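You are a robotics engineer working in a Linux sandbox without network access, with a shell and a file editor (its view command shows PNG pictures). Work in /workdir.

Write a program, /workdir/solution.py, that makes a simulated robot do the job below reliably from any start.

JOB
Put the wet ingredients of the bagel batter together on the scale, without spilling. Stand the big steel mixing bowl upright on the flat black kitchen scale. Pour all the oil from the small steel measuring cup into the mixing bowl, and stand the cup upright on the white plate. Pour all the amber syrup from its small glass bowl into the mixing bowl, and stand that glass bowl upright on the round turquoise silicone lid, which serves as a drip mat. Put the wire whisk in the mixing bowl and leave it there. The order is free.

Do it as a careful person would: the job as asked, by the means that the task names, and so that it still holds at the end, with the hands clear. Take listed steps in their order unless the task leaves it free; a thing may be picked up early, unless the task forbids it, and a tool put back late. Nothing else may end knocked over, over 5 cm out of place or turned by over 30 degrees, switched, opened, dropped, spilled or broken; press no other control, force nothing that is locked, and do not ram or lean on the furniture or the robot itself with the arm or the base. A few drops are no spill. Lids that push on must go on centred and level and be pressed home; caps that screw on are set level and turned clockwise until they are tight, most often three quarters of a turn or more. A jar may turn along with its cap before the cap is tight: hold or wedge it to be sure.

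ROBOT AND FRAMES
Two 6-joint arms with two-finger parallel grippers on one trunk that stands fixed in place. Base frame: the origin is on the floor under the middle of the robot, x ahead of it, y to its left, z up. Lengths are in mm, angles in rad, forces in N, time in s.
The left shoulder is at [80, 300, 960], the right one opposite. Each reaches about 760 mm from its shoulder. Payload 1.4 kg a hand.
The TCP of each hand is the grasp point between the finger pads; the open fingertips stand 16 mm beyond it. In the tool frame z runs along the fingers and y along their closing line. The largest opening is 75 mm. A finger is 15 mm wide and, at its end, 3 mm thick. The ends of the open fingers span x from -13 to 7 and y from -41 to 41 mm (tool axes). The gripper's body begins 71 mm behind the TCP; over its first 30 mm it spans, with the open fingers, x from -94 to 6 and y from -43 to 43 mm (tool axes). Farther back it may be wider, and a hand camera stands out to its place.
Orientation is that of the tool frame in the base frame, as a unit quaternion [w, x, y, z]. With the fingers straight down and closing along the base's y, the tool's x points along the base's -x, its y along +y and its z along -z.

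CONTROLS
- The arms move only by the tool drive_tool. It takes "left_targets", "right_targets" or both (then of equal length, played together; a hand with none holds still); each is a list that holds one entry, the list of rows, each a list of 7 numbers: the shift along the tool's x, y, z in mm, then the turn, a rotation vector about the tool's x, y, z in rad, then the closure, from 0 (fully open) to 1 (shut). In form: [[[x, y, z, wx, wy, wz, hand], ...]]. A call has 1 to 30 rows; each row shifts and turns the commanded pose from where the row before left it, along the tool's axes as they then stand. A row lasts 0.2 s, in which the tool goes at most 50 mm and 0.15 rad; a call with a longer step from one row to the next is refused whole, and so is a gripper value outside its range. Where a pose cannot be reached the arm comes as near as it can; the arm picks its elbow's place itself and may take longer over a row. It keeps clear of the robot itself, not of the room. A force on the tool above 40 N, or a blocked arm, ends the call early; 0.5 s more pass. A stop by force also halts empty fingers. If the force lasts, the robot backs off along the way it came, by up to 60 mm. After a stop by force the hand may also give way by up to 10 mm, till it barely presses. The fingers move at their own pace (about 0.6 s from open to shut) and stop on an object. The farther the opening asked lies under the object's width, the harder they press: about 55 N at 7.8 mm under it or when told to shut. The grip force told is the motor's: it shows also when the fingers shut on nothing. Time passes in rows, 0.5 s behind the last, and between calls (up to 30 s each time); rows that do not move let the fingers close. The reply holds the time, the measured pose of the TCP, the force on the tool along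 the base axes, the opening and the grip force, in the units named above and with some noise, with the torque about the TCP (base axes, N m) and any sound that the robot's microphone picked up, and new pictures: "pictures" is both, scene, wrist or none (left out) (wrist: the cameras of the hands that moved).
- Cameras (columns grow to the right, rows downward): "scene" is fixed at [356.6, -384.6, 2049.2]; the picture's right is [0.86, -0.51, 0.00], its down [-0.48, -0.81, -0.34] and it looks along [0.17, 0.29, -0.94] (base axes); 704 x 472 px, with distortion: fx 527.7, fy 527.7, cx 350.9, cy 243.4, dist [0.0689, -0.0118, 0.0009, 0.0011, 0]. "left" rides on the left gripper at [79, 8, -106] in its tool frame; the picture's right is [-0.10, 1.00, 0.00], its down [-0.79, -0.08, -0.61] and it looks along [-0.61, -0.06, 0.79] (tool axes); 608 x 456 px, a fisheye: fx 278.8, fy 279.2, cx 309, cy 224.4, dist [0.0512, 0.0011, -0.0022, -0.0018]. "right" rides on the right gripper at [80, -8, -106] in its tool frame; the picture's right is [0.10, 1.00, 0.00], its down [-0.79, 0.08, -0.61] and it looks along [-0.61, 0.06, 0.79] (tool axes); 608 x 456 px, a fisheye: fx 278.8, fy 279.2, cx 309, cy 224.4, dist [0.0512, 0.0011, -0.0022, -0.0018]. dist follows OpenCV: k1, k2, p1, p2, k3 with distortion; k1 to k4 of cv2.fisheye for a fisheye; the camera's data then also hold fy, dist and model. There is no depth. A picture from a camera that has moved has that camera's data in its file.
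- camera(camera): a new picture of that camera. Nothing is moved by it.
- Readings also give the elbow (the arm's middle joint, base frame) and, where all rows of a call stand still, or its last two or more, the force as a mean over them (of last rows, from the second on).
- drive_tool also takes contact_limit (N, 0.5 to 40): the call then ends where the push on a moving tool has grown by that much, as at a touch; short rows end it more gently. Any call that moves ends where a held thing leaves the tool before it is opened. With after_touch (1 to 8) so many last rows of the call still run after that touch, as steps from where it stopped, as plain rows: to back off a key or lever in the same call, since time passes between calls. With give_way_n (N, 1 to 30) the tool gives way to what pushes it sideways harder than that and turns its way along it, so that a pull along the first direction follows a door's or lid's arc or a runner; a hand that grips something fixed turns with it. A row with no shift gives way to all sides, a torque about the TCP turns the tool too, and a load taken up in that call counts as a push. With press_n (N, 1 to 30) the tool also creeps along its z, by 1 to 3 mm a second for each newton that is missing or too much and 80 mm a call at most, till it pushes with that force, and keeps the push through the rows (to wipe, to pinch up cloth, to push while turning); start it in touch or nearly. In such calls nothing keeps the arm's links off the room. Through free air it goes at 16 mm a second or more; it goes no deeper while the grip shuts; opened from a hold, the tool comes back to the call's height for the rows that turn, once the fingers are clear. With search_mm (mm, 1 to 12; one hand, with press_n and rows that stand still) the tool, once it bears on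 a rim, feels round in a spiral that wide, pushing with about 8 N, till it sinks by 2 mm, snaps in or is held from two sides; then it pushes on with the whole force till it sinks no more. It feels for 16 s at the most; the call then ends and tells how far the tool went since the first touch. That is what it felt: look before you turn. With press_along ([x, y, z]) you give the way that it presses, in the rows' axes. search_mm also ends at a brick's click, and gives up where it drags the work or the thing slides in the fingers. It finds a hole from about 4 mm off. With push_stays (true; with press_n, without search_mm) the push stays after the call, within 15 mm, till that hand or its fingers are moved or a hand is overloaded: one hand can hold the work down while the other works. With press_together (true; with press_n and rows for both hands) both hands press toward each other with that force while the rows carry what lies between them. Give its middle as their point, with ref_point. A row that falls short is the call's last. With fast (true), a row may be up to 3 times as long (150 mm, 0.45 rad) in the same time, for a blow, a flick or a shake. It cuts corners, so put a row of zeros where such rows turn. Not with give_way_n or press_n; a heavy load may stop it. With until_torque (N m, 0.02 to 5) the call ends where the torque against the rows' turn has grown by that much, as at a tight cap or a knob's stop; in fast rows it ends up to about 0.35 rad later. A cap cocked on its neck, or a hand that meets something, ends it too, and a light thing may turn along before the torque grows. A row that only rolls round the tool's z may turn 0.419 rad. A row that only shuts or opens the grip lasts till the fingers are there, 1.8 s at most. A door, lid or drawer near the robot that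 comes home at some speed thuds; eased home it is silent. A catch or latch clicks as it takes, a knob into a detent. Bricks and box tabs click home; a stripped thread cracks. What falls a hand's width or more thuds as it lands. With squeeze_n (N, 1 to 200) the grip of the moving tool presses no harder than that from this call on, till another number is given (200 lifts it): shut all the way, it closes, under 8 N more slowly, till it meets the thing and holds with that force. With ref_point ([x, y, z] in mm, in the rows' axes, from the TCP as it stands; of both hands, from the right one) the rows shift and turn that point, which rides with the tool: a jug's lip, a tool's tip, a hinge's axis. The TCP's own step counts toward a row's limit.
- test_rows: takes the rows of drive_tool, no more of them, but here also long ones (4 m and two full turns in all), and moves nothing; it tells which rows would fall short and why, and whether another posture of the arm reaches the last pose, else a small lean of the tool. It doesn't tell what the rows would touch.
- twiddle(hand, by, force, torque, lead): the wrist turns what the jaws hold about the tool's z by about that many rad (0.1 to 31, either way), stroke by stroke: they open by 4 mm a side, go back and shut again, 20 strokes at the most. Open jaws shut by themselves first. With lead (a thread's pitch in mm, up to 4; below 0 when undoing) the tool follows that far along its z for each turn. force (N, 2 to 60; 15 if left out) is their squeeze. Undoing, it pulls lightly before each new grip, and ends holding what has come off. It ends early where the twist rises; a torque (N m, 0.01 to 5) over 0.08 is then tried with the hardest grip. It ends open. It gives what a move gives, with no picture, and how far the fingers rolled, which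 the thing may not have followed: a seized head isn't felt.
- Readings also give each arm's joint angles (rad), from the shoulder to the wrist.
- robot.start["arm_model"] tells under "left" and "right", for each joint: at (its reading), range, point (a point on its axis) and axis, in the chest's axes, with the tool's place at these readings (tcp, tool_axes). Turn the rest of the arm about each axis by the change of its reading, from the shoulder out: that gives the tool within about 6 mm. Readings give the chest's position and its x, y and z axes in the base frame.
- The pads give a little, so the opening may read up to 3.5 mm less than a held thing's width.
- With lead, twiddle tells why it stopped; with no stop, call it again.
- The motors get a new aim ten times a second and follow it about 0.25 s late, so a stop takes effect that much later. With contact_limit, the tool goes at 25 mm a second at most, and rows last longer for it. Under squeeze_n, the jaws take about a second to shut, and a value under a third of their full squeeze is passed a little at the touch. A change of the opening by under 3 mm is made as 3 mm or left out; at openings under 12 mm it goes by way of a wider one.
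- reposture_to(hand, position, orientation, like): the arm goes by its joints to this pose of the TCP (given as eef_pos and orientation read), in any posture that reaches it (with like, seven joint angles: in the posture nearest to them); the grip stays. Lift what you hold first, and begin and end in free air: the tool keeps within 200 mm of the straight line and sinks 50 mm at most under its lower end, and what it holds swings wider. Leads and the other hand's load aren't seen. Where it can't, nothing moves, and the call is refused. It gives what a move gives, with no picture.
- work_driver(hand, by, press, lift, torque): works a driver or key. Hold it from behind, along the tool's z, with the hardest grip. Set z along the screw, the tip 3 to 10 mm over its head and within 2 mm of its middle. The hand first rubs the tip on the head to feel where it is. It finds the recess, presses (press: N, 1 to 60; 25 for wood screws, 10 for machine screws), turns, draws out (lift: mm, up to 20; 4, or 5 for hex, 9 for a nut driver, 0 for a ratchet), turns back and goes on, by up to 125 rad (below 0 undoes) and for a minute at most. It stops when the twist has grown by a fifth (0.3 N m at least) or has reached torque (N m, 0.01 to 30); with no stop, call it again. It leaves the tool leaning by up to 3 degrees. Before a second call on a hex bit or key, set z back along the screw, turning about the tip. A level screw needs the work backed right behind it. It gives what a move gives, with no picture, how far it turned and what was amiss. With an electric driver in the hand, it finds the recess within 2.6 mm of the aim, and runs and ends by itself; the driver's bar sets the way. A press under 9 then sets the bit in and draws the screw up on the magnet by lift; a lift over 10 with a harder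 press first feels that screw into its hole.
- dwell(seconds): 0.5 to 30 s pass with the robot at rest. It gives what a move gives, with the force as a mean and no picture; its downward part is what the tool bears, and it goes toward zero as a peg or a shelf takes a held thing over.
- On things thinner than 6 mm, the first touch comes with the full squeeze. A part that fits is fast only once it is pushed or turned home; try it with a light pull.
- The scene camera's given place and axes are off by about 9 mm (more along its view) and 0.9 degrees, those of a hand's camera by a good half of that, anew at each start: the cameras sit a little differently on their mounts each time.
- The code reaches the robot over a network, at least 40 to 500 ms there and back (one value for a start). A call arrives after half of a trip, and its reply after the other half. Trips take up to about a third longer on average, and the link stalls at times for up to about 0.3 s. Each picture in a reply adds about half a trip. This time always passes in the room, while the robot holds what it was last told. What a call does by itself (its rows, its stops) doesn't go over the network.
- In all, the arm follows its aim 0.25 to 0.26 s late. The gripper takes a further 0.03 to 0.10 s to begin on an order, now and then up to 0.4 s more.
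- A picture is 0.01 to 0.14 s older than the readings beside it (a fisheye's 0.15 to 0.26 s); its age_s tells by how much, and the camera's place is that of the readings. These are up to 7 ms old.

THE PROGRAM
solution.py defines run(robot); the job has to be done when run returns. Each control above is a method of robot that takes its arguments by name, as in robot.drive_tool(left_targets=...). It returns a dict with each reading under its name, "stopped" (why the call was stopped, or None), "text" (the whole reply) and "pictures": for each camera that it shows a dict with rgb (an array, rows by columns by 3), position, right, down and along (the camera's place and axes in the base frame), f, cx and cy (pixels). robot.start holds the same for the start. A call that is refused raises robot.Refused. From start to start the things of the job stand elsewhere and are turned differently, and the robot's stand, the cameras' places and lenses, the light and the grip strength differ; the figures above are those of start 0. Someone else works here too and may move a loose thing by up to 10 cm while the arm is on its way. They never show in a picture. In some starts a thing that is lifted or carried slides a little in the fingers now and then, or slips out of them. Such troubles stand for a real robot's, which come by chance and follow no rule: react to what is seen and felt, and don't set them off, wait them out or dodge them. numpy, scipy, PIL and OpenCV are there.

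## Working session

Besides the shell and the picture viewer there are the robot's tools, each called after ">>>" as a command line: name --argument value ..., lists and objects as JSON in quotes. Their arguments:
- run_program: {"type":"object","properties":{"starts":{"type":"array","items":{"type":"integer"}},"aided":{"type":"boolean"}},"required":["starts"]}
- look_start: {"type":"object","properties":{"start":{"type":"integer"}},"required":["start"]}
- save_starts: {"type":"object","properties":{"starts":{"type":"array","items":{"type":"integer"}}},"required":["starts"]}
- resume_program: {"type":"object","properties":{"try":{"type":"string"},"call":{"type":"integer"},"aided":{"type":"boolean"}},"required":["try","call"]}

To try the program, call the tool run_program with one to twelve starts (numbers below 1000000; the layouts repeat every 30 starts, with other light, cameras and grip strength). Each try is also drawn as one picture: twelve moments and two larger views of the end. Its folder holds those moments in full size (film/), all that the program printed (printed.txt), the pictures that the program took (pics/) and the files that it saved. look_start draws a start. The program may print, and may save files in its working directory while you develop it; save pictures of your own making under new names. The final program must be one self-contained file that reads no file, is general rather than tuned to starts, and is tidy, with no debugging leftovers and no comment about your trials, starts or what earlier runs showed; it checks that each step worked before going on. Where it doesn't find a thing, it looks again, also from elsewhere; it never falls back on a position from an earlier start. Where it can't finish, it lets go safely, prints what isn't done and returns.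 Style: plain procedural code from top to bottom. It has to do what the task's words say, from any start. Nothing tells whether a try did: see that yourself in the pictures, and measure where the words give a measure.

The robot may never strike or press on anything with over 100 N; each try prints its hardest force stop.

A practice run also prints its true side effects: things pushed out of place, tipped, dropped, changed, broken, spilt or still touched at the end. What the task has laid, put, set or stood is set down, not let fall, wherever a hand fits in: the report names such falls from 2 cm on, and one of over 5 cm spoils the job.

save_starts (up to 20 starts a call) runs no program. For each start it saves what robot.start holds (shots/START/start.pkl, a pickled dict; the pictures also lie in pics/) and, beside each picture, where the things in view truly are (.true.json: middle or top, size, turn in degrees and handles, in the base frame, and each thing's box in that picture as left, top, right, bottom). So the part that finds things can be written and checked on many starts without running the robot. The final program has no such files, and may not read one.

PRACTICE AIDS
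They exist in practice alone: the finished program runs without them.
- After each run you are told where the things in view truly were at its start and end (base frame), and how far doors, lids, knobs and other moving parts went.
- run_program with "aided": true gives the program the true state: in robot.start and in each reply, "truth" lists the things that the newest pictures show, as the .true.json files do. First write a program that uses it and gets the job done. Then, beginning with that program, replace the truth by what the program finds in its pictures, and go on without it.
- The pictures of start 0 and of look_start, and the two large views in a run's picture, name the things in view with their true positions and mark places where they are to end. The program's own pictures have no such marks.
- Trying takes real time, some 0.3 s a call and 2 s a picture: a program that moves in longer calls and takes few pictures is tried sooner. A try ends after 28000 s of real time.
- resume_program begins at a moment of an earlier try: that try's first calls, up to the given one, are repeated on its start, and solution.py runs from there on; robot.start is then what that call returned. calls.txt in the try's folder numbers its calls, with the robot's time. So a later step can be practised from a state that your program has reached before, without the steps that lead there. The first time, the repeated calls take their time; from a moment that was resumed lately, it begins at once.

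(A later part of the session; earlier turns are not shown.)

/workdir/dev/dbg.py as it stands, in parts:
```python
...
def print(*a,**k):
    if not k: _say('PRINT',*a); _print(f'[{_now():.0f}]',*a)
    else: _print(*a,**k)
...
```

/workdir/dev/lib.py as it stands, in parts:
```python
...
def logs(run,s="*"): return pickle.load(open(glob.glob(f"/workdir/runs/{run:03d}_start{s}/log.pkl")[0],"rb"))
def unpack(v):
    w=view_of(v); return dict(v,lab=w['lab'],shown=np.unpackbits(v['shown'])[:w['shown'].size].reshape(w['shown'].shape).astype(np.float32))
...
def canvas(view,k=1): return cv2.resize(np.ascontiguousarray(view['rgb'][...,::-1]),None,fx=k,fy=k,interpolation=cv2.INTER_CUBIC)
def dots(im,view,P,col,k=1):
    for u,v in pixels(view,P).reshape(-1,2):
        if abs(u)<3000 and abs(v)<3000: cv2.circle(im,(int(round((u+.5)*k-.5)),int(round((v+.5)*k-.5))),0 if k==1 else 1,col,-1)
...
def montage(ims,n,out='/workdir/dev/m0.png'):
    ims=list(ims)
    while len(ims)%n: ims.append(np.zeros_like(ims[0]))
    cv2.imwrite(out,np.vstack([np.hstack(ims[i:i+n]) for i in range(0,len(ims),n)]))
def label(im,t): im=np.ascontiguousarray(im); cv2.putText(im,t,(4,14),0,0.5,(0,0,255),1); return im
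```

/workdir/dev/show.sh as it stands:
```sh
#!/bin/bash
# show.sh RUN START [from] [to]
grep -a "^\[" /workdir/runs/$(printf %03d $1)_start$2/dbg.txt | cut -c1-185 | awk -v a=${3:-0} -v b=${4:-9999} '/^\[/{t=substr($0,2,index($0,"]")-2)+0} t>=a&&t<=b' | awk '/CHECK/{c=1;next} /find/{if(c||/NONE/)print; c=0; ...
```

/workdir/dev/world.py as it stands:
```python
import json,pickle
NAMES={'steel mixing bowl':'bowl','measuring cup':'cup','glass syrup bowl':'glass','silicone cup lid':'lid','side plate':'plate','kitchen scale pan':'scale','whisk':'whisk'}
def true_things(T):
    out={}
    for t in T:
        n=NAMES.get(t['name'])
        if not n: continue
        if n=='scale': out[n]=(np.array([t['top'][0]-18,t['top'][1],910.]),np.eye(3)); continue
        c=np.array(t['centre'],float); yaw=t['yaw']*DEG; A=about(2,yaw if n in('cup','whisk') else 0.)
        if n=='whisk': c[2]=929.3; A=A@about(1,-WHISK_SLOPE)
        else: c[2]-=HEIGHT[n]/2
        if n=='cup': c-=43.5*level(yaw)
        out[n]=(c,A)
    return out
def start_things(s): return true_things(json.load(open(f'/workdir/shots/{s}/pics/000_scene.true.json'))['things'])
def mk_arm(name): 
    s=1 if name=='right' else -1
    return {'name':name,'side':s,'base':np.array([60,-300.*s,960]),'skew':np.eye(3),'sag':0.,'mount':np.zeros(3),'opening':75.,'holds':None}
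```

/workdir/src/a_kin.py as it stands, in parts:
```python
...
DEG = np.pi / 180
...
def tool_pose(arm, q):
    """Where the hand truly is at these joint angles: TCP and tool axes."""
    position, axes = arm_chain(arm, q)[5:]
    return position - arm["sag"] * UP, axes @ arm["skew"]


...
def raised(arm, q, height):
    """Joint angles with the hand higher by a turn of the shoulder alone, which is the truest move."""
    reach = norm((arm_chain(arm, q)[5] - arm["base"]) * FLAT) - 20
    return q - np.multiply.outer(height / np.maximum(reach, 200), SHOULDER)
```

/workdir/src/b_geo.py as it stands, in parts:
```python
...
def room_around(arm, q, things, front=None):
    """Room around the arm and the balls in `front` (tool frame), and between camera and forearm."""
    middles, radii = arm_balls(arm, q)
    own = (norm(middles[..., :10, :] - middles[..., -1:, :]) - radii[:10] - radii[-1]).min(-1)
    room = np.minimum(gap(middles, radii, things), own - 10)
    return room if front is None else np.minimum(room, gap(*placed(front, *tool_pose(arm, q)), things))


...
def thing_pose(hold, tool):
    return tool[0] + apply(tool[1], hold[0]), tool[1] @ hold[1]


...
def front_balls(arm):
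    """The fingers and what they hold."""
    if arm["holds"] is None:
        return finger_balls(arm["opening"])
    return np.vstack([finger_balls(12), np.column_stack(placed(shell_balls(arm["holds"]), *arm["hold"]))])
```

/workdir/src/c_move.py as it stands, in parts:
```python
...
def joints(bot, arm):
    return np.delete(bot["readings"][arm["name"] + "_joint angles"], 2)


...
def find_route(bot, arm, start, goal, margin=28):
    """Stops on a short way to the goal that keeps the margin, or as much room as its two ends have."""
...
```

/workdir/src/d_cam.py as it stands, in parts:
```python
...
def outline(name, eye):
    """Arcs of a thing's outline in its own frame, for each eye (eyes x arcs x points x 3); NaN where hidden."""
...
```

```bash
cd /workdir; grep -a "^\[" runs/023_start1/dbg.txt | awk '/TAKE cup/{f=1} f' | head -42 | cut -c1-200; awk '$2>425 && $2<490' runs/023_start1/calls.txt; python3 - <<'E'
exec(open('/workdir/dev/lib.py').read())
L=[e for e in logs(23,1) if e['kind']=='scene' and 425<e['t']<490]
ims=[label(cv2.resize(canvas(unpack(e['view']))[60:400,100:520],None,fx=1.3,fy=1.3),f"{e['t']:.0f}") for e in L]
montage(ims[:4],2)
E
```

```text
[383.8] TAKE cup call 162
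[383.8] GRIP cup 16.2 left -1 [-84.  40.   8.   1.]
[403.3]   CHECK cup
[403.3]   find radi cup match 1.00 edge 0.44 at [694.  59. 910.] err [ 5. -1.  0.] moved [ 4. -5.  0.]
[404.9]   sight cup 0.46 shift [-2.  0.  0.] skew [-0.1 -2.5  1.5] sag 1.0 err [-0.  4.  0.]
[410.4]   settle 1 calls, off [0.3 1.1 2.4] 0.3 deg
[410.4]   CHECK cup
[410.4]   find radi cup match 0.24 NONE
[411.7]   sight cup 0.44 shift [ 2. -4.  0.] skew [-0.3 -1.8  1.4] sag -1.8 err [2. 1. 0.]
[418.2]   settle 4 calls, off [-0.5  0.3 -1. ] 0.5 deg
[421.6]   lower 2 calls, left -1.0 lag -8.6
[427.0] POUR left call 178
[427.9]   hold cup 0.43 width 4.6 change [ 1. -1.  1.] [-1. -2.  1.] err before [ 6. -1.  3.] after [ 7. -2.  1.] tilt 2->2 {'yaw': -16.0, 'tilt': 4, 'foot_top_z': [957.0, 1017.0]}
[427.9]   find radi bowl match 0.72 edge 0.65 at [ 642. -171.  928.] err [ 5. -1.  0.] moved [-0.  0.  0.]
[443.9]   settle 0 calls, off [-2.5  3.1 -3.4] 1.3 deg
[443.9]   CHECK bowl
[443.9]   find radi bowl match 0.77 edge 0.68 at [ 643. -170.  928.] err [ 7. -1.  0.] moved [1. 1. 0.]
[477.4] PUT left call 189
[477.4]   find radi plate match 0.94 edge 0.77 at [510. 140. 910.] err [ 4. -2.  0.] moved [0. 0. 0.]
[484.6]   CHECK plate
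[484.6]   ** TRUE MOVE bowl [-62. 118.  -4.] to [574. -51. 924.] {'yaw': -4.0, 'tilt': 21, 'foot_top_z': [879.0, 1093.0]}
[484.6]   find radi plate match 0.85 edge 0.61 at [510. 140. 910.] err [ 4. -2.  0.] moved [1. 0. 0.]
[486.1]   sight plate 0.60 shift [-0.  9.  0.] skew [-0.3 -2.2  1.5] sag -3.3 err [4. 7. 0.]
[487.4]   hold cup 0.43 width 4.4 change [1. 2. 3.] [-2. -0.  2.] err before [ 2. -0.  5.] after [4. 1. 2.] tilt 8->8 {'yaw': -46.0, 'tilt': 5, 'foot_top_z': [987.0, 1055.0]}
[494.4]   settle 1 calls, off [0.3 1.  1.1] 0.4 deg
[494.4]   CHECK plate
[494.4]   find radi plate match 0.48 edge 0.51 at [510. 149. 910.] err [4. 7. 0.] moved [0. 0. 0.]
[495.9]   sight plate 0.52 shift [ 1. -3.  0.] skew [-0.1 -1.7  1.1] sag -3.4 err [5. 4. 0.]
[497.4]   hold cup 0.42 width 4.4 change [-1.  0.  0.] [-0. -2.  1.] err before [11.  2. -6.] after [12.  3. -5.] tilt 4->5 {'yaw': -2.0, 'tilt': 7, 'foot_top_z': [952.0, 1026.0]}
[500.8]   settle 2 calls, off [1.4 0.3 1. ] 0.3 deg
[506.2]   lower 4 calls, left 10.3 lag 8.2
[506.2] LET_GO left call 205
[506.2]   width 4.4
[510.7] PARK left call 207
[515.5]   ** TRUE MOVE cup [  9.  -7. -47.] to [510. 139. 916.] {'yaw': -1.0, 'tilt': 0, 'foot_top_z': [916.0, 968.0]}
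[515.5]   find radi bowl match 0.73 edge 0.60 at [578. -29. 910.] err [  4.  22. -14.] moved [-65. 136. -18.]
[515.5]     rim 0.61
[515.5]   find radi glass match 0.00 edge 0.66 at [ 737. -445.  930.] err [7. 2. 0.] moved [ 0. -0.  0.]
[515.5]     rim 0.44
[515.5]   find radi cup match 0.09 edge 0.46 at [515. 143. 918.] err [6. 5. 2.] moved [-1.  0.  0.]
[515.5]   find radi whisk match 0.77 edge 0.46 at [ 444. -160.  929.] err [  4. -10.   0.] moved [-2.  0.  0.]
[515.5] TAKE bowl call 210
178 427.0 s drive_tool
179 427.9 s drive_tool
180 429.0 s camera
181 439.2 s drive_tool
182 443.9 s drive_tool
183 444.1 s camera
184 451.2 s drive_tool
185 457.9 s drive_tool
186 460.1 s drive_tool
187 468.8 s dwell
188 475.5 s drive_tool
189 477.4 s drive_tool
190 477.6 s camera
191 484.6 s drive_tool
192 484.7 s camera
193 486.1 s drive_tool
194 487.4 s drive_tool
```

View /workdir/dev/m0.png

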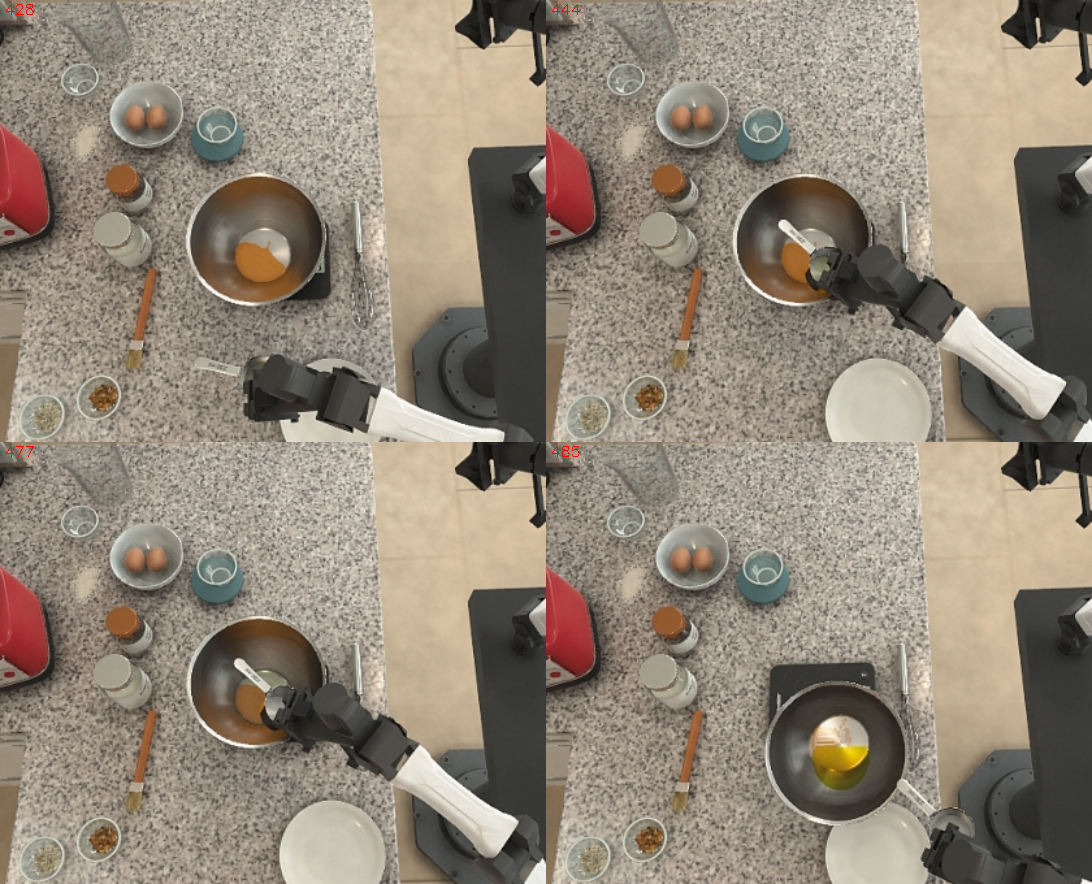

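```bash
cd /workdir; cat > dev/t43.py <<'E'
exec(open('/workdir/dev/lib.py').read())
L=[e for e in logs(23,1) if e['kind']=='scene' and 470<e['t']<490]
e,e2=L[0],L[1]
bot={'things':e['things'],'readings':e['readings'],'arms':e['arms']}; arm=e['arms'][0]
q0=joints(bot,arm); goal=e2['arms'][0]['aim']; goal=raised(arm,goal,-8)
print('read',q0/DEG,'aim',arm['aim']/DEG,'goal',goal/DEG)
print('tcp read',tool_pose(arm,q0)[0],'aim',tool_pose(arm,arm['aim'])[0], 'cup',thing_pose(arm['hold'],tool_pose(arm,q0))[0],'true',e['truth']['cup'][0],'bowl',e['things']['bowl'][0],e['truth']['bowl'][0])
r=find_route(bot,arm,q0,goal); st=np.vstack([q0,r]); print(st/DEG)
for a,b in zip(st,st[1:]):
    q=np.linspace(a,b,30); print(room_around(arm,q,bot['things'],front_balls(arm)).round()); print(thing_pose(arm['hold'],tool_pose(arm,q))[0][::6].round())
E
python3 dev/t43.py
```

```text
read [ 39.3  57.7  22.5  39.  108.3   6.5] aim [ 38.9  56.3  22.7  38.3 108.    6.9] goal [20.8 -1.2 97.3 45.9 82.7  0.6]
tcp read [ 598.3  -79.3 1051.5] aim [ 599.8  -76.1 1068. ] cup [ 605.6 -115.8 1001.1] true [ 590.2 -115.3 1007. ] bowl [ 642.3 -170.9  928. ] [ 636.  -169.   927.5]
[[ 39.3  57.7  22.5  39.  108.3   6.5]
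 [ 39.3  57.7  22.5  39.  108.3   6.5]
 [ 20.2 -10.8 100.1  52.9  82.3   0.1]
 [ 20.8  -1.2  97.3  45.9  82.7   0.6]]
[-1. -1. -1. -1. -1. -1. -1. -1. -1. -1. -1. -1. -1. -1. -1. -1. -1. -1. -1. -1. -1. -1. -1. -1. -1. -1. -1. -1. -1. -1.]
[[ 606. -116. 1001.]
 [ 606. -116. 1001.]
 [ 606. -116. 1001.]
 [ 606. -116. 1001.]
 [ 606. -116. 1001.]]
[ -1.  -2.  -4.  -3.   2.   1.  -3.   3.  -2.   8.  17.  28.  36.  37.  37.  37.  39.  43.  49.  57.  65.  75. 109. 107. 104. 101.  98.  95.  94.  93.]
[[ 606. -116. 1001.]
 [ 577.  -60. 1026.]
 [ 532.   -3. 1041.]
 [ 473.   52. 1045.]
 [ 403.   99. 1037.]]
[93. 92. 91. 89. 88. 87. 86. 84. 83. 82. 81. 80. 79. 77. 76. 75. 74. 73. 72. 71. 70. 69. 68. 67. 66. 65. 64. 63. 62. 61.]
[[ 340.  131. 1020.]
 [ 350.  127. 1016.]
 [ 359.  123. 1011.]
 [ 369.  118. 1006.]
 [ 378.  114. 1000.]]
```

```bash
cd /workdir; awk '$2>100 && $2<116' runs/023_start23/calls.txt; grep -a "TRUE MOVE" runs/023_start23/dbg.txt | cut -c1-150; cat > dev/t44.py <<'E'
exec(open('/workdir/dev/lib.py').read())
L=logs(23,23)
ims=[]
for e in L:
    if e['kind']=='fit' and e['name'] in('glass','bowl') and e['t']<150:
        v=unpack(e['view']); im=canvas(v)
        for (at,ax),c in ((e['guess'],(0,0,255)),(e['pose'],(0,255,0))):
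            arcs=outline(e['name'],((v['position']-at)@ax)[None])[0]@ax.T+at
            dots(im,v,arcs[~np.isnan(arcs).any(-1)],c)
        ims.append(label(im,f"{e['t']:.0f} {e['name']} {e['score']:.2f}"))
ims.append(cv2.resize(cv2.imread(sorted(glob.glob('/workdir/runs/023_start23/film/*'))[3]),(608,456)))
montage(ims,2)
E
python3 dev/t44.py; ls runs/023_start23/film; dev/show.sh 23 23 0 80
```

```text
43 105.0 s drive_tool
44 105.2 s camera
45 106.4 s drive_tool
46 112.8 s drive_tool
47 113.7 s reposture_to
[ 88.9]   ** TRUE MOVE bowl [ 33.  15. -25.] to [654.  45. 928.] {'yaw': 155.0, 'tilt': 0, 'foot_top_z': [928.0, 1053.0]}
[155.3]   ** TRUE MOVE glass [8. 5. 0.] to [ 810. -107.  910.] {'yaw': -23.0, 'tilt': 0, 'foot_top_z': [910.0, 960.0]}
[220.7]   ** TRUE MOVE glass [11.  7.  0.] to [ 821. -100.  910.] {'yaw': -26.0, 'tilt': 0, 'foot_top_z': [910.0, 960.0]}
[382.1]   ** TRUE MOVE cup [  8.  -2. -47.] to [516. 349. 916.] {'yaw': -7.0, 'tilt': 0, 'foot_top_z': [916.0, 968.0]}
[453.7]   ** TRUE MOVE whisk [7. 0. 0.] to [660. -15. 929.] {'yaw': 85.0, 'tilt': 129, 'foot_top_z': [909.0, 1123.0]}
00_0s.png
01_38s.png
02_62s.png
03_89s.png
04_122s.png
05_165s.png
06_215s.png
07_268s.png
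08_339s.png
09_365s.png
10_430s.png
11_454s.png
[ 17.7] TAKE bowl call 11
[ 17.7] GRIP bowl 4.9 right -1 [-16.  32.  -0.   0.]
[ 37.6]   find radi bowl match 0.81 edge 0.69 at [ 539. -235.  910.] err [23.  9.  0.] moved [-0. -0.  0.]
[ 39.0]   sight bowl 0.48 shift [-19.  -1.   0.] skew [-2.5 -0.6 -0.4] sag 11.0 err [4. 8. 0.]
[ 47.7]   settle 1 calls, off [-0.9 -0.8 -0.6] 0.3 deg
[ 47.7]   find radi bowl match 0.85 edge 0.69 at [ 520. -236.  910.] err [4. 8. 0.] moved [-0.  0.  0.]
[ 50.1]   settle 1 calls, off [0.4 0.4 1.1] 0.5 deg
[ 56.6]   lower 5 calls, left -0.2 lag 7.5
[ 61.5] PUT right call 26
[ 61.5]   hold bowl 0.63 width 7.1 change [ 2. -9.  4.] [0. 0. 0.] eb [ 3. 16. -8.] after [ 4.  6. -8.] tilt 4->4 {'yaw': 95.0, 'tilt': 1, : [977.0, 1109.0]}
[ 69.4]   settle 1 calls, off [-2.1  1.   1.4] 0.6 deg
[ 69.4]   hold bowl 0.67 width 7.1 change [ 3.  3. -6.] [ 0. -0.  0.] eb [ 6. 17. 11.] after [-0. 14. 11.] tilt 3->3 {'yaw': 154.0, 'tilt': 1, : [950.0, 1080.0]}
[ 72.5]   settle 2 calls, off [-1.9 -0.4 -0.6] 0.6 deg
[ 78.1]   lower 3 calls, left 34.2 lag 24.9
[ 78.1] LET_GO right call 36
[ 78.1]   width 7.1
```

View /workdir/dev/m0.png

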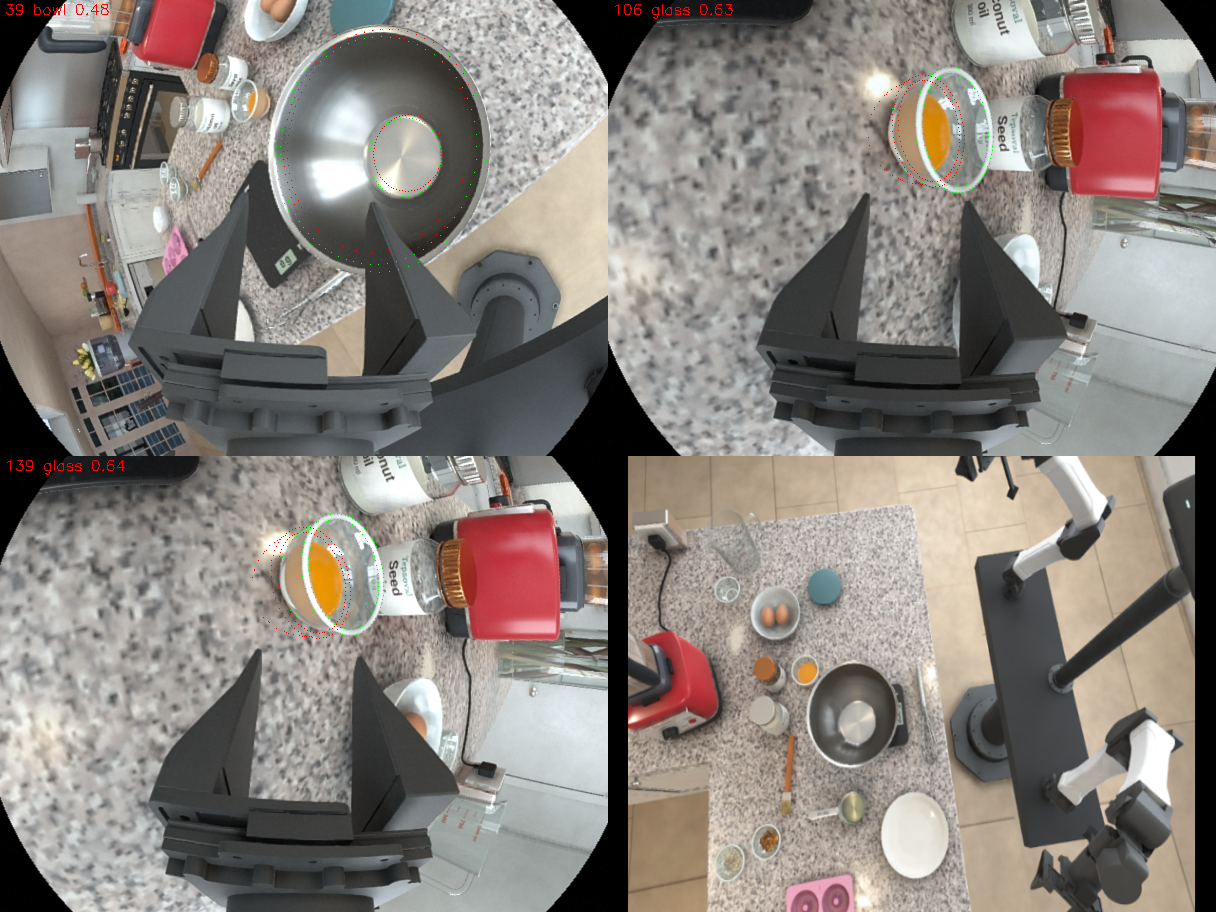

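```bash
cd /workdir && ls && wc -l src/*.py dev/*.py && cat src/a_kin.py src/b_geo.py src/c_move.py
```

```text
__pycache__
dev
old
pics
runs
shots
solution.py
src
start0
   147 src/a_kin.py
   179 src/b_geo.py
   154 src/c_move.py
   203 src/d_cam.py
   157 src/e_scene.py
   174 src/f_plan.py
   300 src/g_job.py
    98 dev/base.py
    96 dev/dbg.py
    13 dev/e1.py
    47 dev/e2.py
    10 dev/e3.py
    62 dev/e4.py
    17 dev/e5.py
    17 dev/e6.py
     9 dev/ed.py
     6 dev/ends.py
    22 dev/fake.py
    14 dev/fits.py
    16 dev/kin0.py
    18 dev/lib.py
     8 dev/mont.py
    29 dev/reach.py
    20 dev/rect.py
    17 dev/show.py
     6 dev/t1.py
    29 dev/t10.py
    11 dev/t11.py
    10 dev/t12.py
    11 dev/t13.py
     8 dev/t14.py
    21 dev/t15.py
     5 dev/t16.py
    26 dev/t17.py
     9 dev/t18.py
    16 dev/t19.py
    17 dev/t2.py
    16 dev/t20.py
    22 dev/t21.py
    11 dev/t22.py
    20 dev/t23.py
    33 dev/t24.py
    13 dev/t25.py
    20 dev/t26.py
    19 dev/t27.py
    11 dev/t28.py
    14 dev/t29.py
    30 dev/t3.py
    16 dev/t30.py
    10 dev/t31.py
    13 dev/t32.py
    14 dev/t33.py
     8 dev/t34.py
    21 dev/t35.py
     7 dev/t36.py
    11 dev/t37.py
     7 dev/t38.py
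    11 dev/t39.py
    10 dev/t4.py
    15 dev/t40.py
    16 dev/t41.py
     9 dev/t42.py
    10 dev/t43.py
    12 dev/t44.py
    39 dev/t5.py
    29 dev/t6.py
     8 dev/t7.py
    17 dev/t8.py
    19 dev/t9.py
    18 dev/world.py
  2531 total
"""Stand the mixing bowl on the scale, pour syrup and oil into it and lay the whisk in it.

The scene camera finds the things, and a hand's camera corrects their places before each grip.
Every vessel is pinched by its wall. Lengths are in mm, angles in rad.
"""
import itertools

import cv2
import numpy as np
from scipy.spatial.transform import Rotation

DEG = np.pi / 180
UP = np.array([0.0, 0.0, 1.0])
FLAT = np.array([1.0, 1.0, 0.0])


class Setback(Exception):
    """A step did not work as planned."""


# ---------------------------------------------------------------- small mathematics
# Most functions take whole arrays of vectors, poses or joint angles at once.


def turn(vector):
    """Rotation matrices of rotation vectors."""
    vector = np.array(vector, float)
    return Rotation.from_rotvec(vector.reshape(-1, 3)).as_matrix().reshape(vector.shape + (3,))


def turn_of(matrix):
    """Rotation vectors of rotation matrices."""
    return Rotation.from_matrix(np.array(matrix).reshape(-1, 3, 3)).as_rotvec().reshape(matrix.shape[:-1])


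def about(axis, angle):
    return turn(np.multiply.outer(angle, np.eye(3)[axis]))


def apply(matrix, vector):
    return (matrix @ np.asarray(vector, float)[..., None])[..., 0]


def inverse(matrix):
    return np.swapaxes(matrix, -1, -2)


def norm(vector):
    return np.sqrt(np.einsum("...i,...i", vector, vector))


def unit(vector):
    return vector / (norm(vector)[..., None] + 1e-9)


def level(angle):
    """Horizontal unit vectors with these headings."""
    return np.stack([np.cos(angle), np.sin(angle), np.zeros_like(angle)], -1)


def heading_of(vector):
    return np.arctan2(vector[..., 1], vector[..., 0])


def tilt_of(axes):
    return np.arccos(np.clip(axes[..., 2, 2], -1, 1))


def short_of(value, wanted):
    return np.maximum(wanted - value, 0)


def grid(*values):
    """All combinations of the values, as one array for each."""
    return np.array(list(itertools.product(*values)), float).T


def search(cost, guess, spread, rounds=10, count=160):
    """The parameters of least cost and that cost, by breeding the best samples with ever less noise."""
    random = np.random.default_rng(0)
    best, spread = np.array(guess, float, ndmin=2), np.array(spread, float)
    for share in np.geomspace(1, 0.04, rounds):
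        one, two, three = best[random.integers(len(best), size=(3, count))]
        bred = one + random.random((count, 1))**2 * (two - three) + share * spread * random.standard_normal(one.shape)
        tried = np.vstack([best, bred])
        costs = cost(tried)
        best = tried[np.argsort(costs)[:count // 8]]
    return best[0], costs.min()


# ---------------------------------------------------------------- kinematics
# An arm is a dict. Its "skew" and "sag" tell how the hand truly lies against its readings.

BASES = {"left": np.array([60.0, 300, 960]), "right": np.array([60.0, -300, 960])}
UPPER_ARM, FOREARM, WRIST_LINK = 264.0, 252.25, 74.0
WRIST_TO_TCP = np.array([44.0, 0.0, 166.3])
LINK_TO_TOOL = np.array([[0.0, 0, 1], [0, 1, 0], [-1, 0, 0]])
ELBOW_ZERO = 1.811
JOINT_LOW = np.array([-2.583, -1.536, ELBOW_ZERO - np.pi / 2, -1.536, 0.035, -2.059])
JOINT_HIGH = np.array([3.019, 2.059, 3.054, 1.536, 3.107, 2.059])
JOINT_SPARE = np.array([0.01, 0.01, 0.07, 0.01, 0.01, 0.01])
SHOULDER = np.eye(6)[1]


def arm_chain(arm, q):
    """Shoulder, elbow, forearm's end, wrist, wrist link's axes, TCP and tool axes, as read."""
    side, q = arm["side"], np.moveaxis(q, -1, 0)
    plane = about(2, side * q[0])
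    shoulder = arm["base"] + 20 * plane[..., 0]
    elbow = shoulder + UPPER_ARM * (plane @ about(1, q[1] - np.pi / 2))[..., 0]
    end = elbow + FOREARM * (plane @ about(1, q[1] + q[2] - ELBOW_ZERO))[..., 0]
    link = plane @ about(1, q[1] + q[2] + q[3] - np.pi / 2)
    wrist = end + WRIST_LINK * link[..., 0]
    axes = link @ about(2, side * (np.pi / 2 - q[4])) @ about(0, side * q[5]) @ LINK_TO_TOOL
    return shoulder, elbow, end, wrist, link, wrist + axes @ WRIST_TO_TCP, axes


def tool_pose(arm, q):
    """Where the hand truly is at these joint angles: TCP and tool axes."""
    position, axes = arm_chain(arm, q)[5:]
    return position - arm["sag"] * UP, axes @ arm["skew"]


def solve_arm(arm, position, axes):
    """Joint angles for tool poses, and the slack left to the arm's limits (mm or degrees)."""
    side, axes = arm["side"], axes @ arm["skew"].T
    wrist = position + arm["sag"] * UP - axes @ WRIST_TO_TCP - arm["base"]
    heading = heading_of(wrist)
    m = about(2, -heading) @ axes @ LINK_TO_TOOL.T
    yaw = np.arcsin(np.clip(m[..., 1, 0], -1, 1))
    pitch = np.arctan2(-m[..., 2, 0], m[..., 0, 0])
    roll = np.arctan2(-m[..., 1, 2], m[..., 1, 1])
    out = norm(wrist[..., :2]) - 20 - WRIST_LINK * np.cos(pitch)
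    up = wrist[..., 2] + WRIST_LINK * np.sin(pitch)
    span = np.hypot(out, up)
    bend = np.arccos(np.clip((span**2 - UPPER_ARM**2 - FOREARM**2) / (2 * UPPER_ARM * FOREARM), -1, 1))
    upper = np.arctan2(-up, out) - np.arctan2(FOREARM * np.sin(bend), UPPER_ARM + FOREARM * np.cos(bend))
    q = np.stack([side * heading, upper + np.pi / 2, bend + ELBOW_ZERO - np.pi / 2,
                  pitch - upper - bend + np.pi / 2 - ELBOW_ZERO, np.pi / 2 - side * yaw, side * roll], -1)
    to_limits = np.delete(np.minimum(q - JOINT_LOW, JOINT_HIGH - q), 2, -1).min(-1) / DEG
    return q, np.minimum.reduce([UPPER_ARM + FOREARM - span, span - 170, to_limits, 75 - np.abs(yaw) / DEG])


def raised(arm, q, height):
    """Joint angles with the hand higher by a turn of the shoulder alone, which is the truest move."""
    reach = norm((arm_chain(arm, q)[5] - arm["base"]) * FLAT) - 20
    return q - np.multiply.outer(height / np.maximum(reach, 200), SHOULDER)


# ---------------------------------------------------------------- shapes and clearance
# A thing is a pose (at, axes): the middle of its underside, or for the whisk that of its axis.
# x runs toward the cup's handle, the whisk's wires and the scale's far end.

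COUNTER, COUNTER_EDGE, BACK_ROW = 910.0, 380.0, 865.0
HEIGHT = {"bowl": 125.0, "cup": 52.0, "glass": 50.0, "lid": 20.0, "plate": 20.0, "scale": 18.0, "whisk": 0.0}
RADIUS = {"bowl": 129.0, "cup": 39.0, "glass": 42.0, "lid": 57.0, "plate": 99.0, "scale": 139.0}
SEAT = {"scale": np.array([18.0, 0, 18]), "lid": np.array([0.0, 0, 20]), "plate": np.array([0.0, 0, 8])}
TARGET = {"bowl": "scale", "glass": "lid", "cup": "plate", "whisk": "bowl"}
LEEWAY = {"bowl": 25.0, "glass": 19.0, "cup": 45.0}
DRAIN_TIME = {"glass": 22.0, "cup": 8.0}
PROFILE = {
    "bowl": np.array([[0, 6], [54.5, 6], [76, 21], [99, 46], [113, 76], [120, 121], [127, 122.0]]),
    "cup": np.array([[0, 2], [34, 2], [35.5, 46], [37, 50.0]]),
    "glass": np.array([[0, 2], [20, 2], [32, 15], [37.5, 30], [39.8, 48.0]]),
}
SCALE_HALF = np.array([110.0, 85.0])
CUP_HANDLE = np.array([[x, 0, 50, 9.0] for x in range(48, 121, 12)])
WHISK_BALLS = np.array([[x, 0, 0, 10.0] for x in range(-134, -13, 15)]
                       + [[5, 0, 0, 9], [25, 0, 0, 13], [52, 0, 0, 20], [85, 0, 0, 26], [117, 0, 0, 27]])
WHISK_HANDLE, WHISK_GRIP, WHISK_BALLOON = np.array([[-76, 0, 0], [-106, 0, 0], [117, 0, 0.0]])
WHISK_HEIGHT, WHISK_SLOPE, WHISK_LEAN = 19.3, 3.7 * DEG, 35 * DEG
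SMALL_RING, LARGE_RING = (level(np.arange(0, 360, step) * DEG) for step in (45, 20))


def shell_balls(name):
    """Balls (x, y, z, radius) that cover a thing, in its own frame."""
    if name == "whisk":
        return WHISK_BALLS
    ring = LARGE_RING if name == "bowl" else SMALL_RING
    balls = np.vstack([np.c_[ring * r + UP * z, np.full(len(ring), 2)] for r, z in PROFILE[name][[1, -3, -1]]])
    return np.vstack([balls, CUP_HANDLE]) if name == "cup" else balls


def finger_balls(opening):
    back = np.array([0, 8, 16, 26, 38, 52.0])
    low, high, thick = 5 + 0.1 * back, -2 - 0.75 * back, np.interp(back, [0, 12, 52], [3, 4.5, 14])
    edges = [np.c_[x, y + 0 * back, 16 - back, 0 * back] for x, y in ((low, 0), (low, thick), (high, 0))]
    one = np.vstack(edges + [[[0, 16, -58, 15], [-30, 10, -58, 15], [-62, 10, -62, 13]]]) + [0, opening / 2, 0, 0]
    return np.vstack([one, one * [1, -1, 1, 1]])


def hand_balls(arm):
    """The gripper's body, the wrist's barrel, the camera's stalk and the camera, in the tool frame."""
    body = [[x, y, -80, 18] for x in (-10, -44, -78) for y in (-28, 28)]
    barrel = [[-44, 0, z, 32] for z in (-112, -145, -180)]
    y = -8.0 * arm["side"]
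    return np.array(body + barrel + [[10, y, -128, 7], [35, y, -124, 7], [58, y, -120, 7], [86, y, -115, 16]])


def placed(balls, position, axes):
    """Balls of a frame in the base frame: middles (poses x balls x 3) and radii."""
    return position[..., None, :] + balls[:, :3] @ inverse(axes), balls[:, 3]


def arm_balls(arm, q):
    """Balls that cover an arm up to its fingers: ten on the upper arm and forearm first, the camera last."""
    shoulder, elbow, end, wrist, link = arm_chain(arm, q)[:5]
    along = unit(end - elbow)
    root = elbow + 14 * along + 58 * np.cross(along, link[..., 1])
    links = [shoulder + (elbow - shoulder) * t for t in (0.5, 0.75)] + [elbow]
    links += [root + (end - root) * t for t in np.linspace(0, 1, 7)] + [wrist + 65 * link[..., 2]]
    hand, radii = placed(hand_balls(arm), *tool_pose(arm, q))
    return np.concatenate([np.stack(links, -2), hand], -2), np.r_[36, 36, 42, [32] * 6, 36, 40, radii]


def box_distance(outside):
    """Signed distance to a box, from how far a point lies beyond each pair of its sides."""
    return norm(np.maximum(outside, 0)) + np.minimum(outside.max(-1), 0)


def distance_to(name, local):
    """Distance to a thing from points in its own frame."""
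    if name == "whisk":
        return (norm(local[..., None, :] - WHISK_BALLS[::2, :3]) - WHISK_BALLS[::2, 3] - 3).min(-1)
    above = np.abs(local[..., 2:] - HEIGHT[name] / 2) - HEIGHT[name] / 2
    radial = norm(local[..., :2])[..., None]
    if name == "scale":
        return box_distance(np.concatenate([np.abs(local[..., :2]) - SCALE_HALF, above], -1))
    if name not in PROFILE:
        return box_distance(np.concatenate([radial - RADIUS[name], above], -1))
    start, step = PROFILE[name][:-1], np.diff(PROFILE[name], axis=0)
    offset = np.concatenate([radial, local[..., 2:]], -1)[..., None, :] - start
    share = np.clip((offset * step).sum(-1) / (step**2).sum(-1), 0, 1)
    distance = norm(offset - share[..., None] * step).min(-1) - 2
    if name == "cup":
        return np.minimum(distance, box_distance(np.abs(local - [82, 0, 50]) - [45, 10, 2]))
    return distance


def gap(middles, radii, things, counter=True):
    """Least room between the balls and the things, the counter and what stands at its back."""
    room = np.full(middles.shape[:-1], 200.0)
    if counter:
        room = box_distance(np.stack([COUNTER_EDGE - middles[..., 0], middles[..., 2] - COUNTER], -1))
        room = np.minimum(room, box_distance(middles[..., ::2] * [-1, 1] + [BACK_ROW, -COUNTER - 130]))
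    for name, (at, axes) in things.items():
        near = norm(middles - at - UP * HEIGHT[name] / 2) - radii < (140 if name == "glass" else 220)
        room[near] = np.minimum(room[near], distance_to(name, (middles[near] - at) @ axes))
    return (room - radii).min(-1)


def without(things, *names):
    return {name: pose for name, pose in things.items() if name not in names}


def standing(things, name, pose):
    """The upright pose at the height of what it stands on there: its target or the counter."""
    place = pose[0] * FLAT + COUNTER * UP
    if name in PROFILE and TARGET[name] in things:
        at, axes = things[TARGET[name]]
        place[..., 2] += SEAT[TARGET[name]][2] * (distance_to(TARGET[name], (place - at) @ axes + UP) < 0)
    return place, about(2, heading_of(pose[1][:, 0]))


def on_target(pose):
    return pose[0][2] > COUNTER + 4


def seat_of(things, name):
    """The middle of a vessel's target. Until the glass is done, the mixing bowl stands aside for the arm that takes it."""
    at, axes = things[TARGET[name]]
    seat = at + axes @ SEAT[TARGET[name]]
    if name == "bowl" and {"glass", "lid"} <= set(things) and not in_place(things, "glass"):
        base = min(BASES.values(), key=lambda base: norm(things["lid"][0] - base))
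        aside = np.cross(UP, unit((things["glass"][0] - base) * FLAT))
        offset = (seat - base) @ aside
        seat += np.sign(offset) * np.clip(185 - abs(offset), 0, 45) * aside
    return seat


def in_place(things, name):
    """Whether a vessel stands on its seat, or the whisk leans in the mixing bowl."""
    if name not in things or TARGET[name] not in things:
        return False
    if name == "whisk":
        return norm(things[name][0] - things["bowl"][0] - 100 * UP) < 90
    return norm((things[name][0] - seat_of(things, name)) * FLAT) < LEEWAY[name]


def room_around(arm, q, things, front=None):
    """Room around the arm and the balls in `front` (tool frame), and between camera and forearm."""
    middles, radii = arm_balls(arm, q)
    own = (norm(middles[..., :10, :] - middles[..., -1:, :]) - radii[:10] - radii[-1]).min(-1)
    room = np.minimum(gap(middles, radii, things), own - 10)
    return room if front is None else np.minimum(room, gap(*placed(front, *tool_pose(arm, q)), things))


def strain(arm, pose, things, front=None, margin=25, rises=0):
    """Joint angles for tool poses, and a cost for coming near the arm's limits or the things, there or higher up."""
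    q, slack = solve_arm(arm, *pose)
    room = room_around(arm, np.stack([raised(arm, q, rise) for rise in np.ravel(rises)]), things, front).min(0)
    return q, 6 * short_of(slack, 1.5) + 0.3 * short_of(slack, 10) + 4 * short_of(room, 6) + 0.5 * short_of(room, margin)


# A hold is the pose of a held thing in the tool frame.


def hold_of(tool, thing):
    return apply(inverse(tool[1]), thing[0] - tool[0]), inverse(tool[1]) @ thing[1]


def thing_pose(hold, tool):
    return tool[0] + apply(tool[1], hold[0]), tool[1] @ hold[1]


def holding_pose(hold, at, axes):
    """Tool poses that bring the held thing to these poses."""
    tool_axes = axes @ inverse(hold[1])
    return at - apply(tool_axes, hold[0]), tool_axes


def front_balls(arm):
    """The fingers and what they hold."""
    if arm["holds"] is None:
        return finger_balls(arm["opening"])
    return np.vstack([finger_balls(12), np.column_stack(placed(shell_balls(arm["holds"]), *arm["hold"]))])


# ---------------------------------------------------------------- motion
# bot holds the robot, its last readings, the arms and the things. An arm's "aim" is its command.

FULL_OPENING = 75.0
PARKED = np.array([-0.75, -0.45, 1.45, 1.1, np.pi / 2, 0])
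LEVERS = np.array([550, 550, 400, 240, 180, 120.0])
USUAL_SAG = 2.0
LOAD_SAG = {None: 0, "bowl": 18, "glass": 8, "cup": 8, "whisk": 6}


def joints(bot, arm):
    return np.delete(bot["readings"][arm["name"] + "_joint angles"], 2)


def hand_pose(bot, arm):
    return tool_pose(arm, joints(bot, arm))


def grip_width(bot, arm):
    return bot["readings"][arm["name"] + "_grip_width"]


def anchor(bot, arm, q):
    """Command these joint angles outright, so that the rows which follow start from a known pose."""
    arm["aim"] = q
    position, axes = arm_chain(arm, q)[5:]
    x, y, z, w = Rotation.from_matrix(axes).as_quat()
    bot["readings"] = bot["robot"].reposture_to(hand=arm["name"], position=position.tolist(), orientation=[w, x, y, z],
                                                like=np.insert(q, 2, 0).tolist())


def drive(bot, arm, path, **options):
    """Command these joint angles, one set a row."""
    for first in range(0, len(path), 30):
        part = np.vstack([arm["aim"], path[first:first + 30]])
        positions, axes = arm_chain(arm, part)[5:]
        back = inverse(axes[:-1])
        closure = np.full(len(back), 1 - arm["opening"] / FULL_OPENING)
        rows = np.c_[apply(back, np.diff(positions, axis=0)), turn_of(back @ axes[1:]), closure]
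        bot["readings"] = bot["robot"].drive_tool(**{arm["name"] + "_targets": [rows.tolist()]}, **options)
        arm["aim"] = part[-1]
        position, reached = arm_chain(arm, joints(bot, arm))[5:]
        astray = norm(position - positions[-1]) > 70 or norm(turn_of(reached.T @ axes[-1])) > 20 * DEG
        if bot["readings"]["stopped"] or astray:
            anchor(bot, arm, joints(bot, arm))
            raise Setback(f"the {arm['name']} arm did not get through")


def follow(bot, arm, stops, speed=1.0):
    """Run through these joint angles, starting and ending softly; speed 1 peaks at 200 mm/s."""
    stops = np.vstack([arm["aim"], np.clip(stops, JOINT_LOW + JOINT_SPARE, JOINT_HIGH - JOINT_SPARE)])
    fine = np.vstack([stops[:1]] + [np.linspace(a, b, 20)[1:] for a, b in zip(stops, stops[1:])])
    positions, axes = arm_chain(arm, fine)[5:]
    steps = np.maximum(norm(np.diff(positions, axis=0)) / 40, norm(turn_of(inverse(axes[:-1]) @ axes[1:])) / 0.12)
    length = np.r_[0, np.cumsum(steps + 1e-6)] / speed
    count = int(length[-1] + min(length[-1], 3)) + 1
    pace = np.minimum(np.minimum(np.arange(1, count + 1), np.arange(count, 0, -1)), 4)
    marks = np.r_[np.cumsum(pace) / pace.sum(), 1] * length[-1]
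    drive(bot, arm, np.stack([np.interp(marks, length, joint) for joint in fine.T], -1))


def set_opening(bot, arm, opening, rows=4, **options):
    arm["opening"] = opening
    drive(bot, arm, np.tile(arm["aim"], (rows, 1)), **options)


def settle(bot, arm, goal, within=2.0, tries=9):
    """Move the command on, past the joints' friction, until the soft arm reads the goal."""
    wanted, before = tool_pose(arm, goal), None
    for _ in range(tries):
        now = joints(bot, arm)
        position, axes = tool_pose(arm, now)
        if norm(position - wanted[0]) < within and norm(turn_of(axes.T @ wanted[1])) < 1.5 * DEG:
            return
        step = goal - now
        if before is not None:
            stuck = (np.abs(now - before) < 0.3 * np.abs(step)) & (np.abs(step) * LEVERS > 1)
            step += stuck * np.sign(step) * 2 / LEVERS
        before = now
        follow(bot, arm, goal + np.clip(arm["aim"] + step - goal, -0.1, 0.1), 0.4)


def lower(bot, arm, height, push=12):
    """Turn the shoulder until the TCP is down at this height, or bears on something."""
    sinking, stalled = False, 0
    for _ in range(24):
        before = hand_pose(bot, arm)[0][2]
        if before < height + 1 or stalled > (push if sinking else push + 30):
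            return
        step = min(max(before - height - 8, 4), 25, before - height + 1)
        follow(bot, arm, raised(arm, arm["aim"], -step), 0.3)
        sunk = before - hand_pose(bot, arm)[0][2]
        sinking = sinking or sunk > 0.6 * step
        stalled = 0 if sunk > 0.6 * step else stalled + step - sunk


def via_points(arm, q):
    """Joint angles above, beside and behind a posture, with the hand as level as it is there."""
    position, axes = tool_pose(arm, q)
    up, back, aside = grid([25, 55, 100, 160, 230], [0, 50, 120, 220], [-0.15, 0, 0.15])
    inward = unit((arm["base"] - position) * FLAT)
    points, slack = solve_arm(arm, position + np.outer(up, UP) + np.outer(back, inward), axes)
    points[:, 0] += aside
    return np.vstack([points[slack > 2], raised(arm, q, np.array([30, 60, 120, 200])), np.r_[q[0], PARKED[1:]]])


def find_route(bot, arm, start, goal, margin=28):
    """Stops on a short way to the goal that keeps the margin, or as much room as its two ends have."""
    front, things, ends = front_balls(arm), bot["things"], np.array([start, goal])
    end_places, end_axes = tool_pose(arm, ends)
    end_room = room_around(arm, ends, things, front)

    def legs(a, b):
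        q = np.linspace(*np.broadcast_arrays(a, b), 14, axis=-2)
        positions, axes = tool_pose(arm, q)
        room = room_around(arm, q, things, front)
        wanted = np.minimum(margin, (end_room + 0.25 * norm(positions[..., None, :] - end_places)).min(-1))
        lack = short_of(room, wanted - 2) + 10 * short_of(room, np.minimum(wanted - 4, 6))
        if arm["holds"] in ("cup", "glass"):
            lack += 10 * short_of(max(tilt_of(end_axes @ arm["hold"][1]).max() + DEG, 14 * DEG), tilt_of(axes @ arm["hold"][1])) / DEG
        return norm((b - a) * LEVERS) + 40 * lack.max(-1), lack.max(-1)

    if legs(start, goal)[1] == 0:
        return [goal]
    leaving, arriving = (np.vstack([q, via_points(arm, q)]) for q in ends)
    (out_cost, out_lack), (in_cost, in_lack) = legs(start, leaving), legs(arriving, goal)
    least = out_cost[:, None] + in_cost + norm((leaving[:, None] - arriving) * LEVERS)
    order = np.argsort(least, axis=None)
    best = (np.inf,)
    for batch in np.array_split(order[:900], 12):
        i, j = np.unravel_index(batch, least.shape)
        if least[i[0], j[0]] > best[0]:
            break
        cost, lack = legs(leaving[i], arriving[j])
        cost, lack = cost + out_cost[i] + in_cost[j], np.maximum.reduce([lack, out_lack[i], in_lack[j]])
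        k = cost.argmin()
        best = min(best, (cost[k], lack[k], i[k], j[k]))
    if best[1] > 45:
        raise Setback(f"no free way for the {arm['name']} arm")
    return [leaving[best[2]], arriving[best[3]], goal]


def travel(bot, arm, goal):
    route = np.array(find_route(bot, arm, joints(bot, arm), goal))
    follow(bot, arm, raised(arm, route, LOAD_SAG[arm["holds"]]), 0.5 if arm["holds"] else 1.0)


def park(bot, arm):
    """Take the arm up and aside. How its hand truly lies has to be found anew after that."""
    travel(bot, arm, PARKED)
    anchor(bot, arm, PARKED)
    arm["skew"], arm["sag"] = np.eye(3), USUAL_SAG
```

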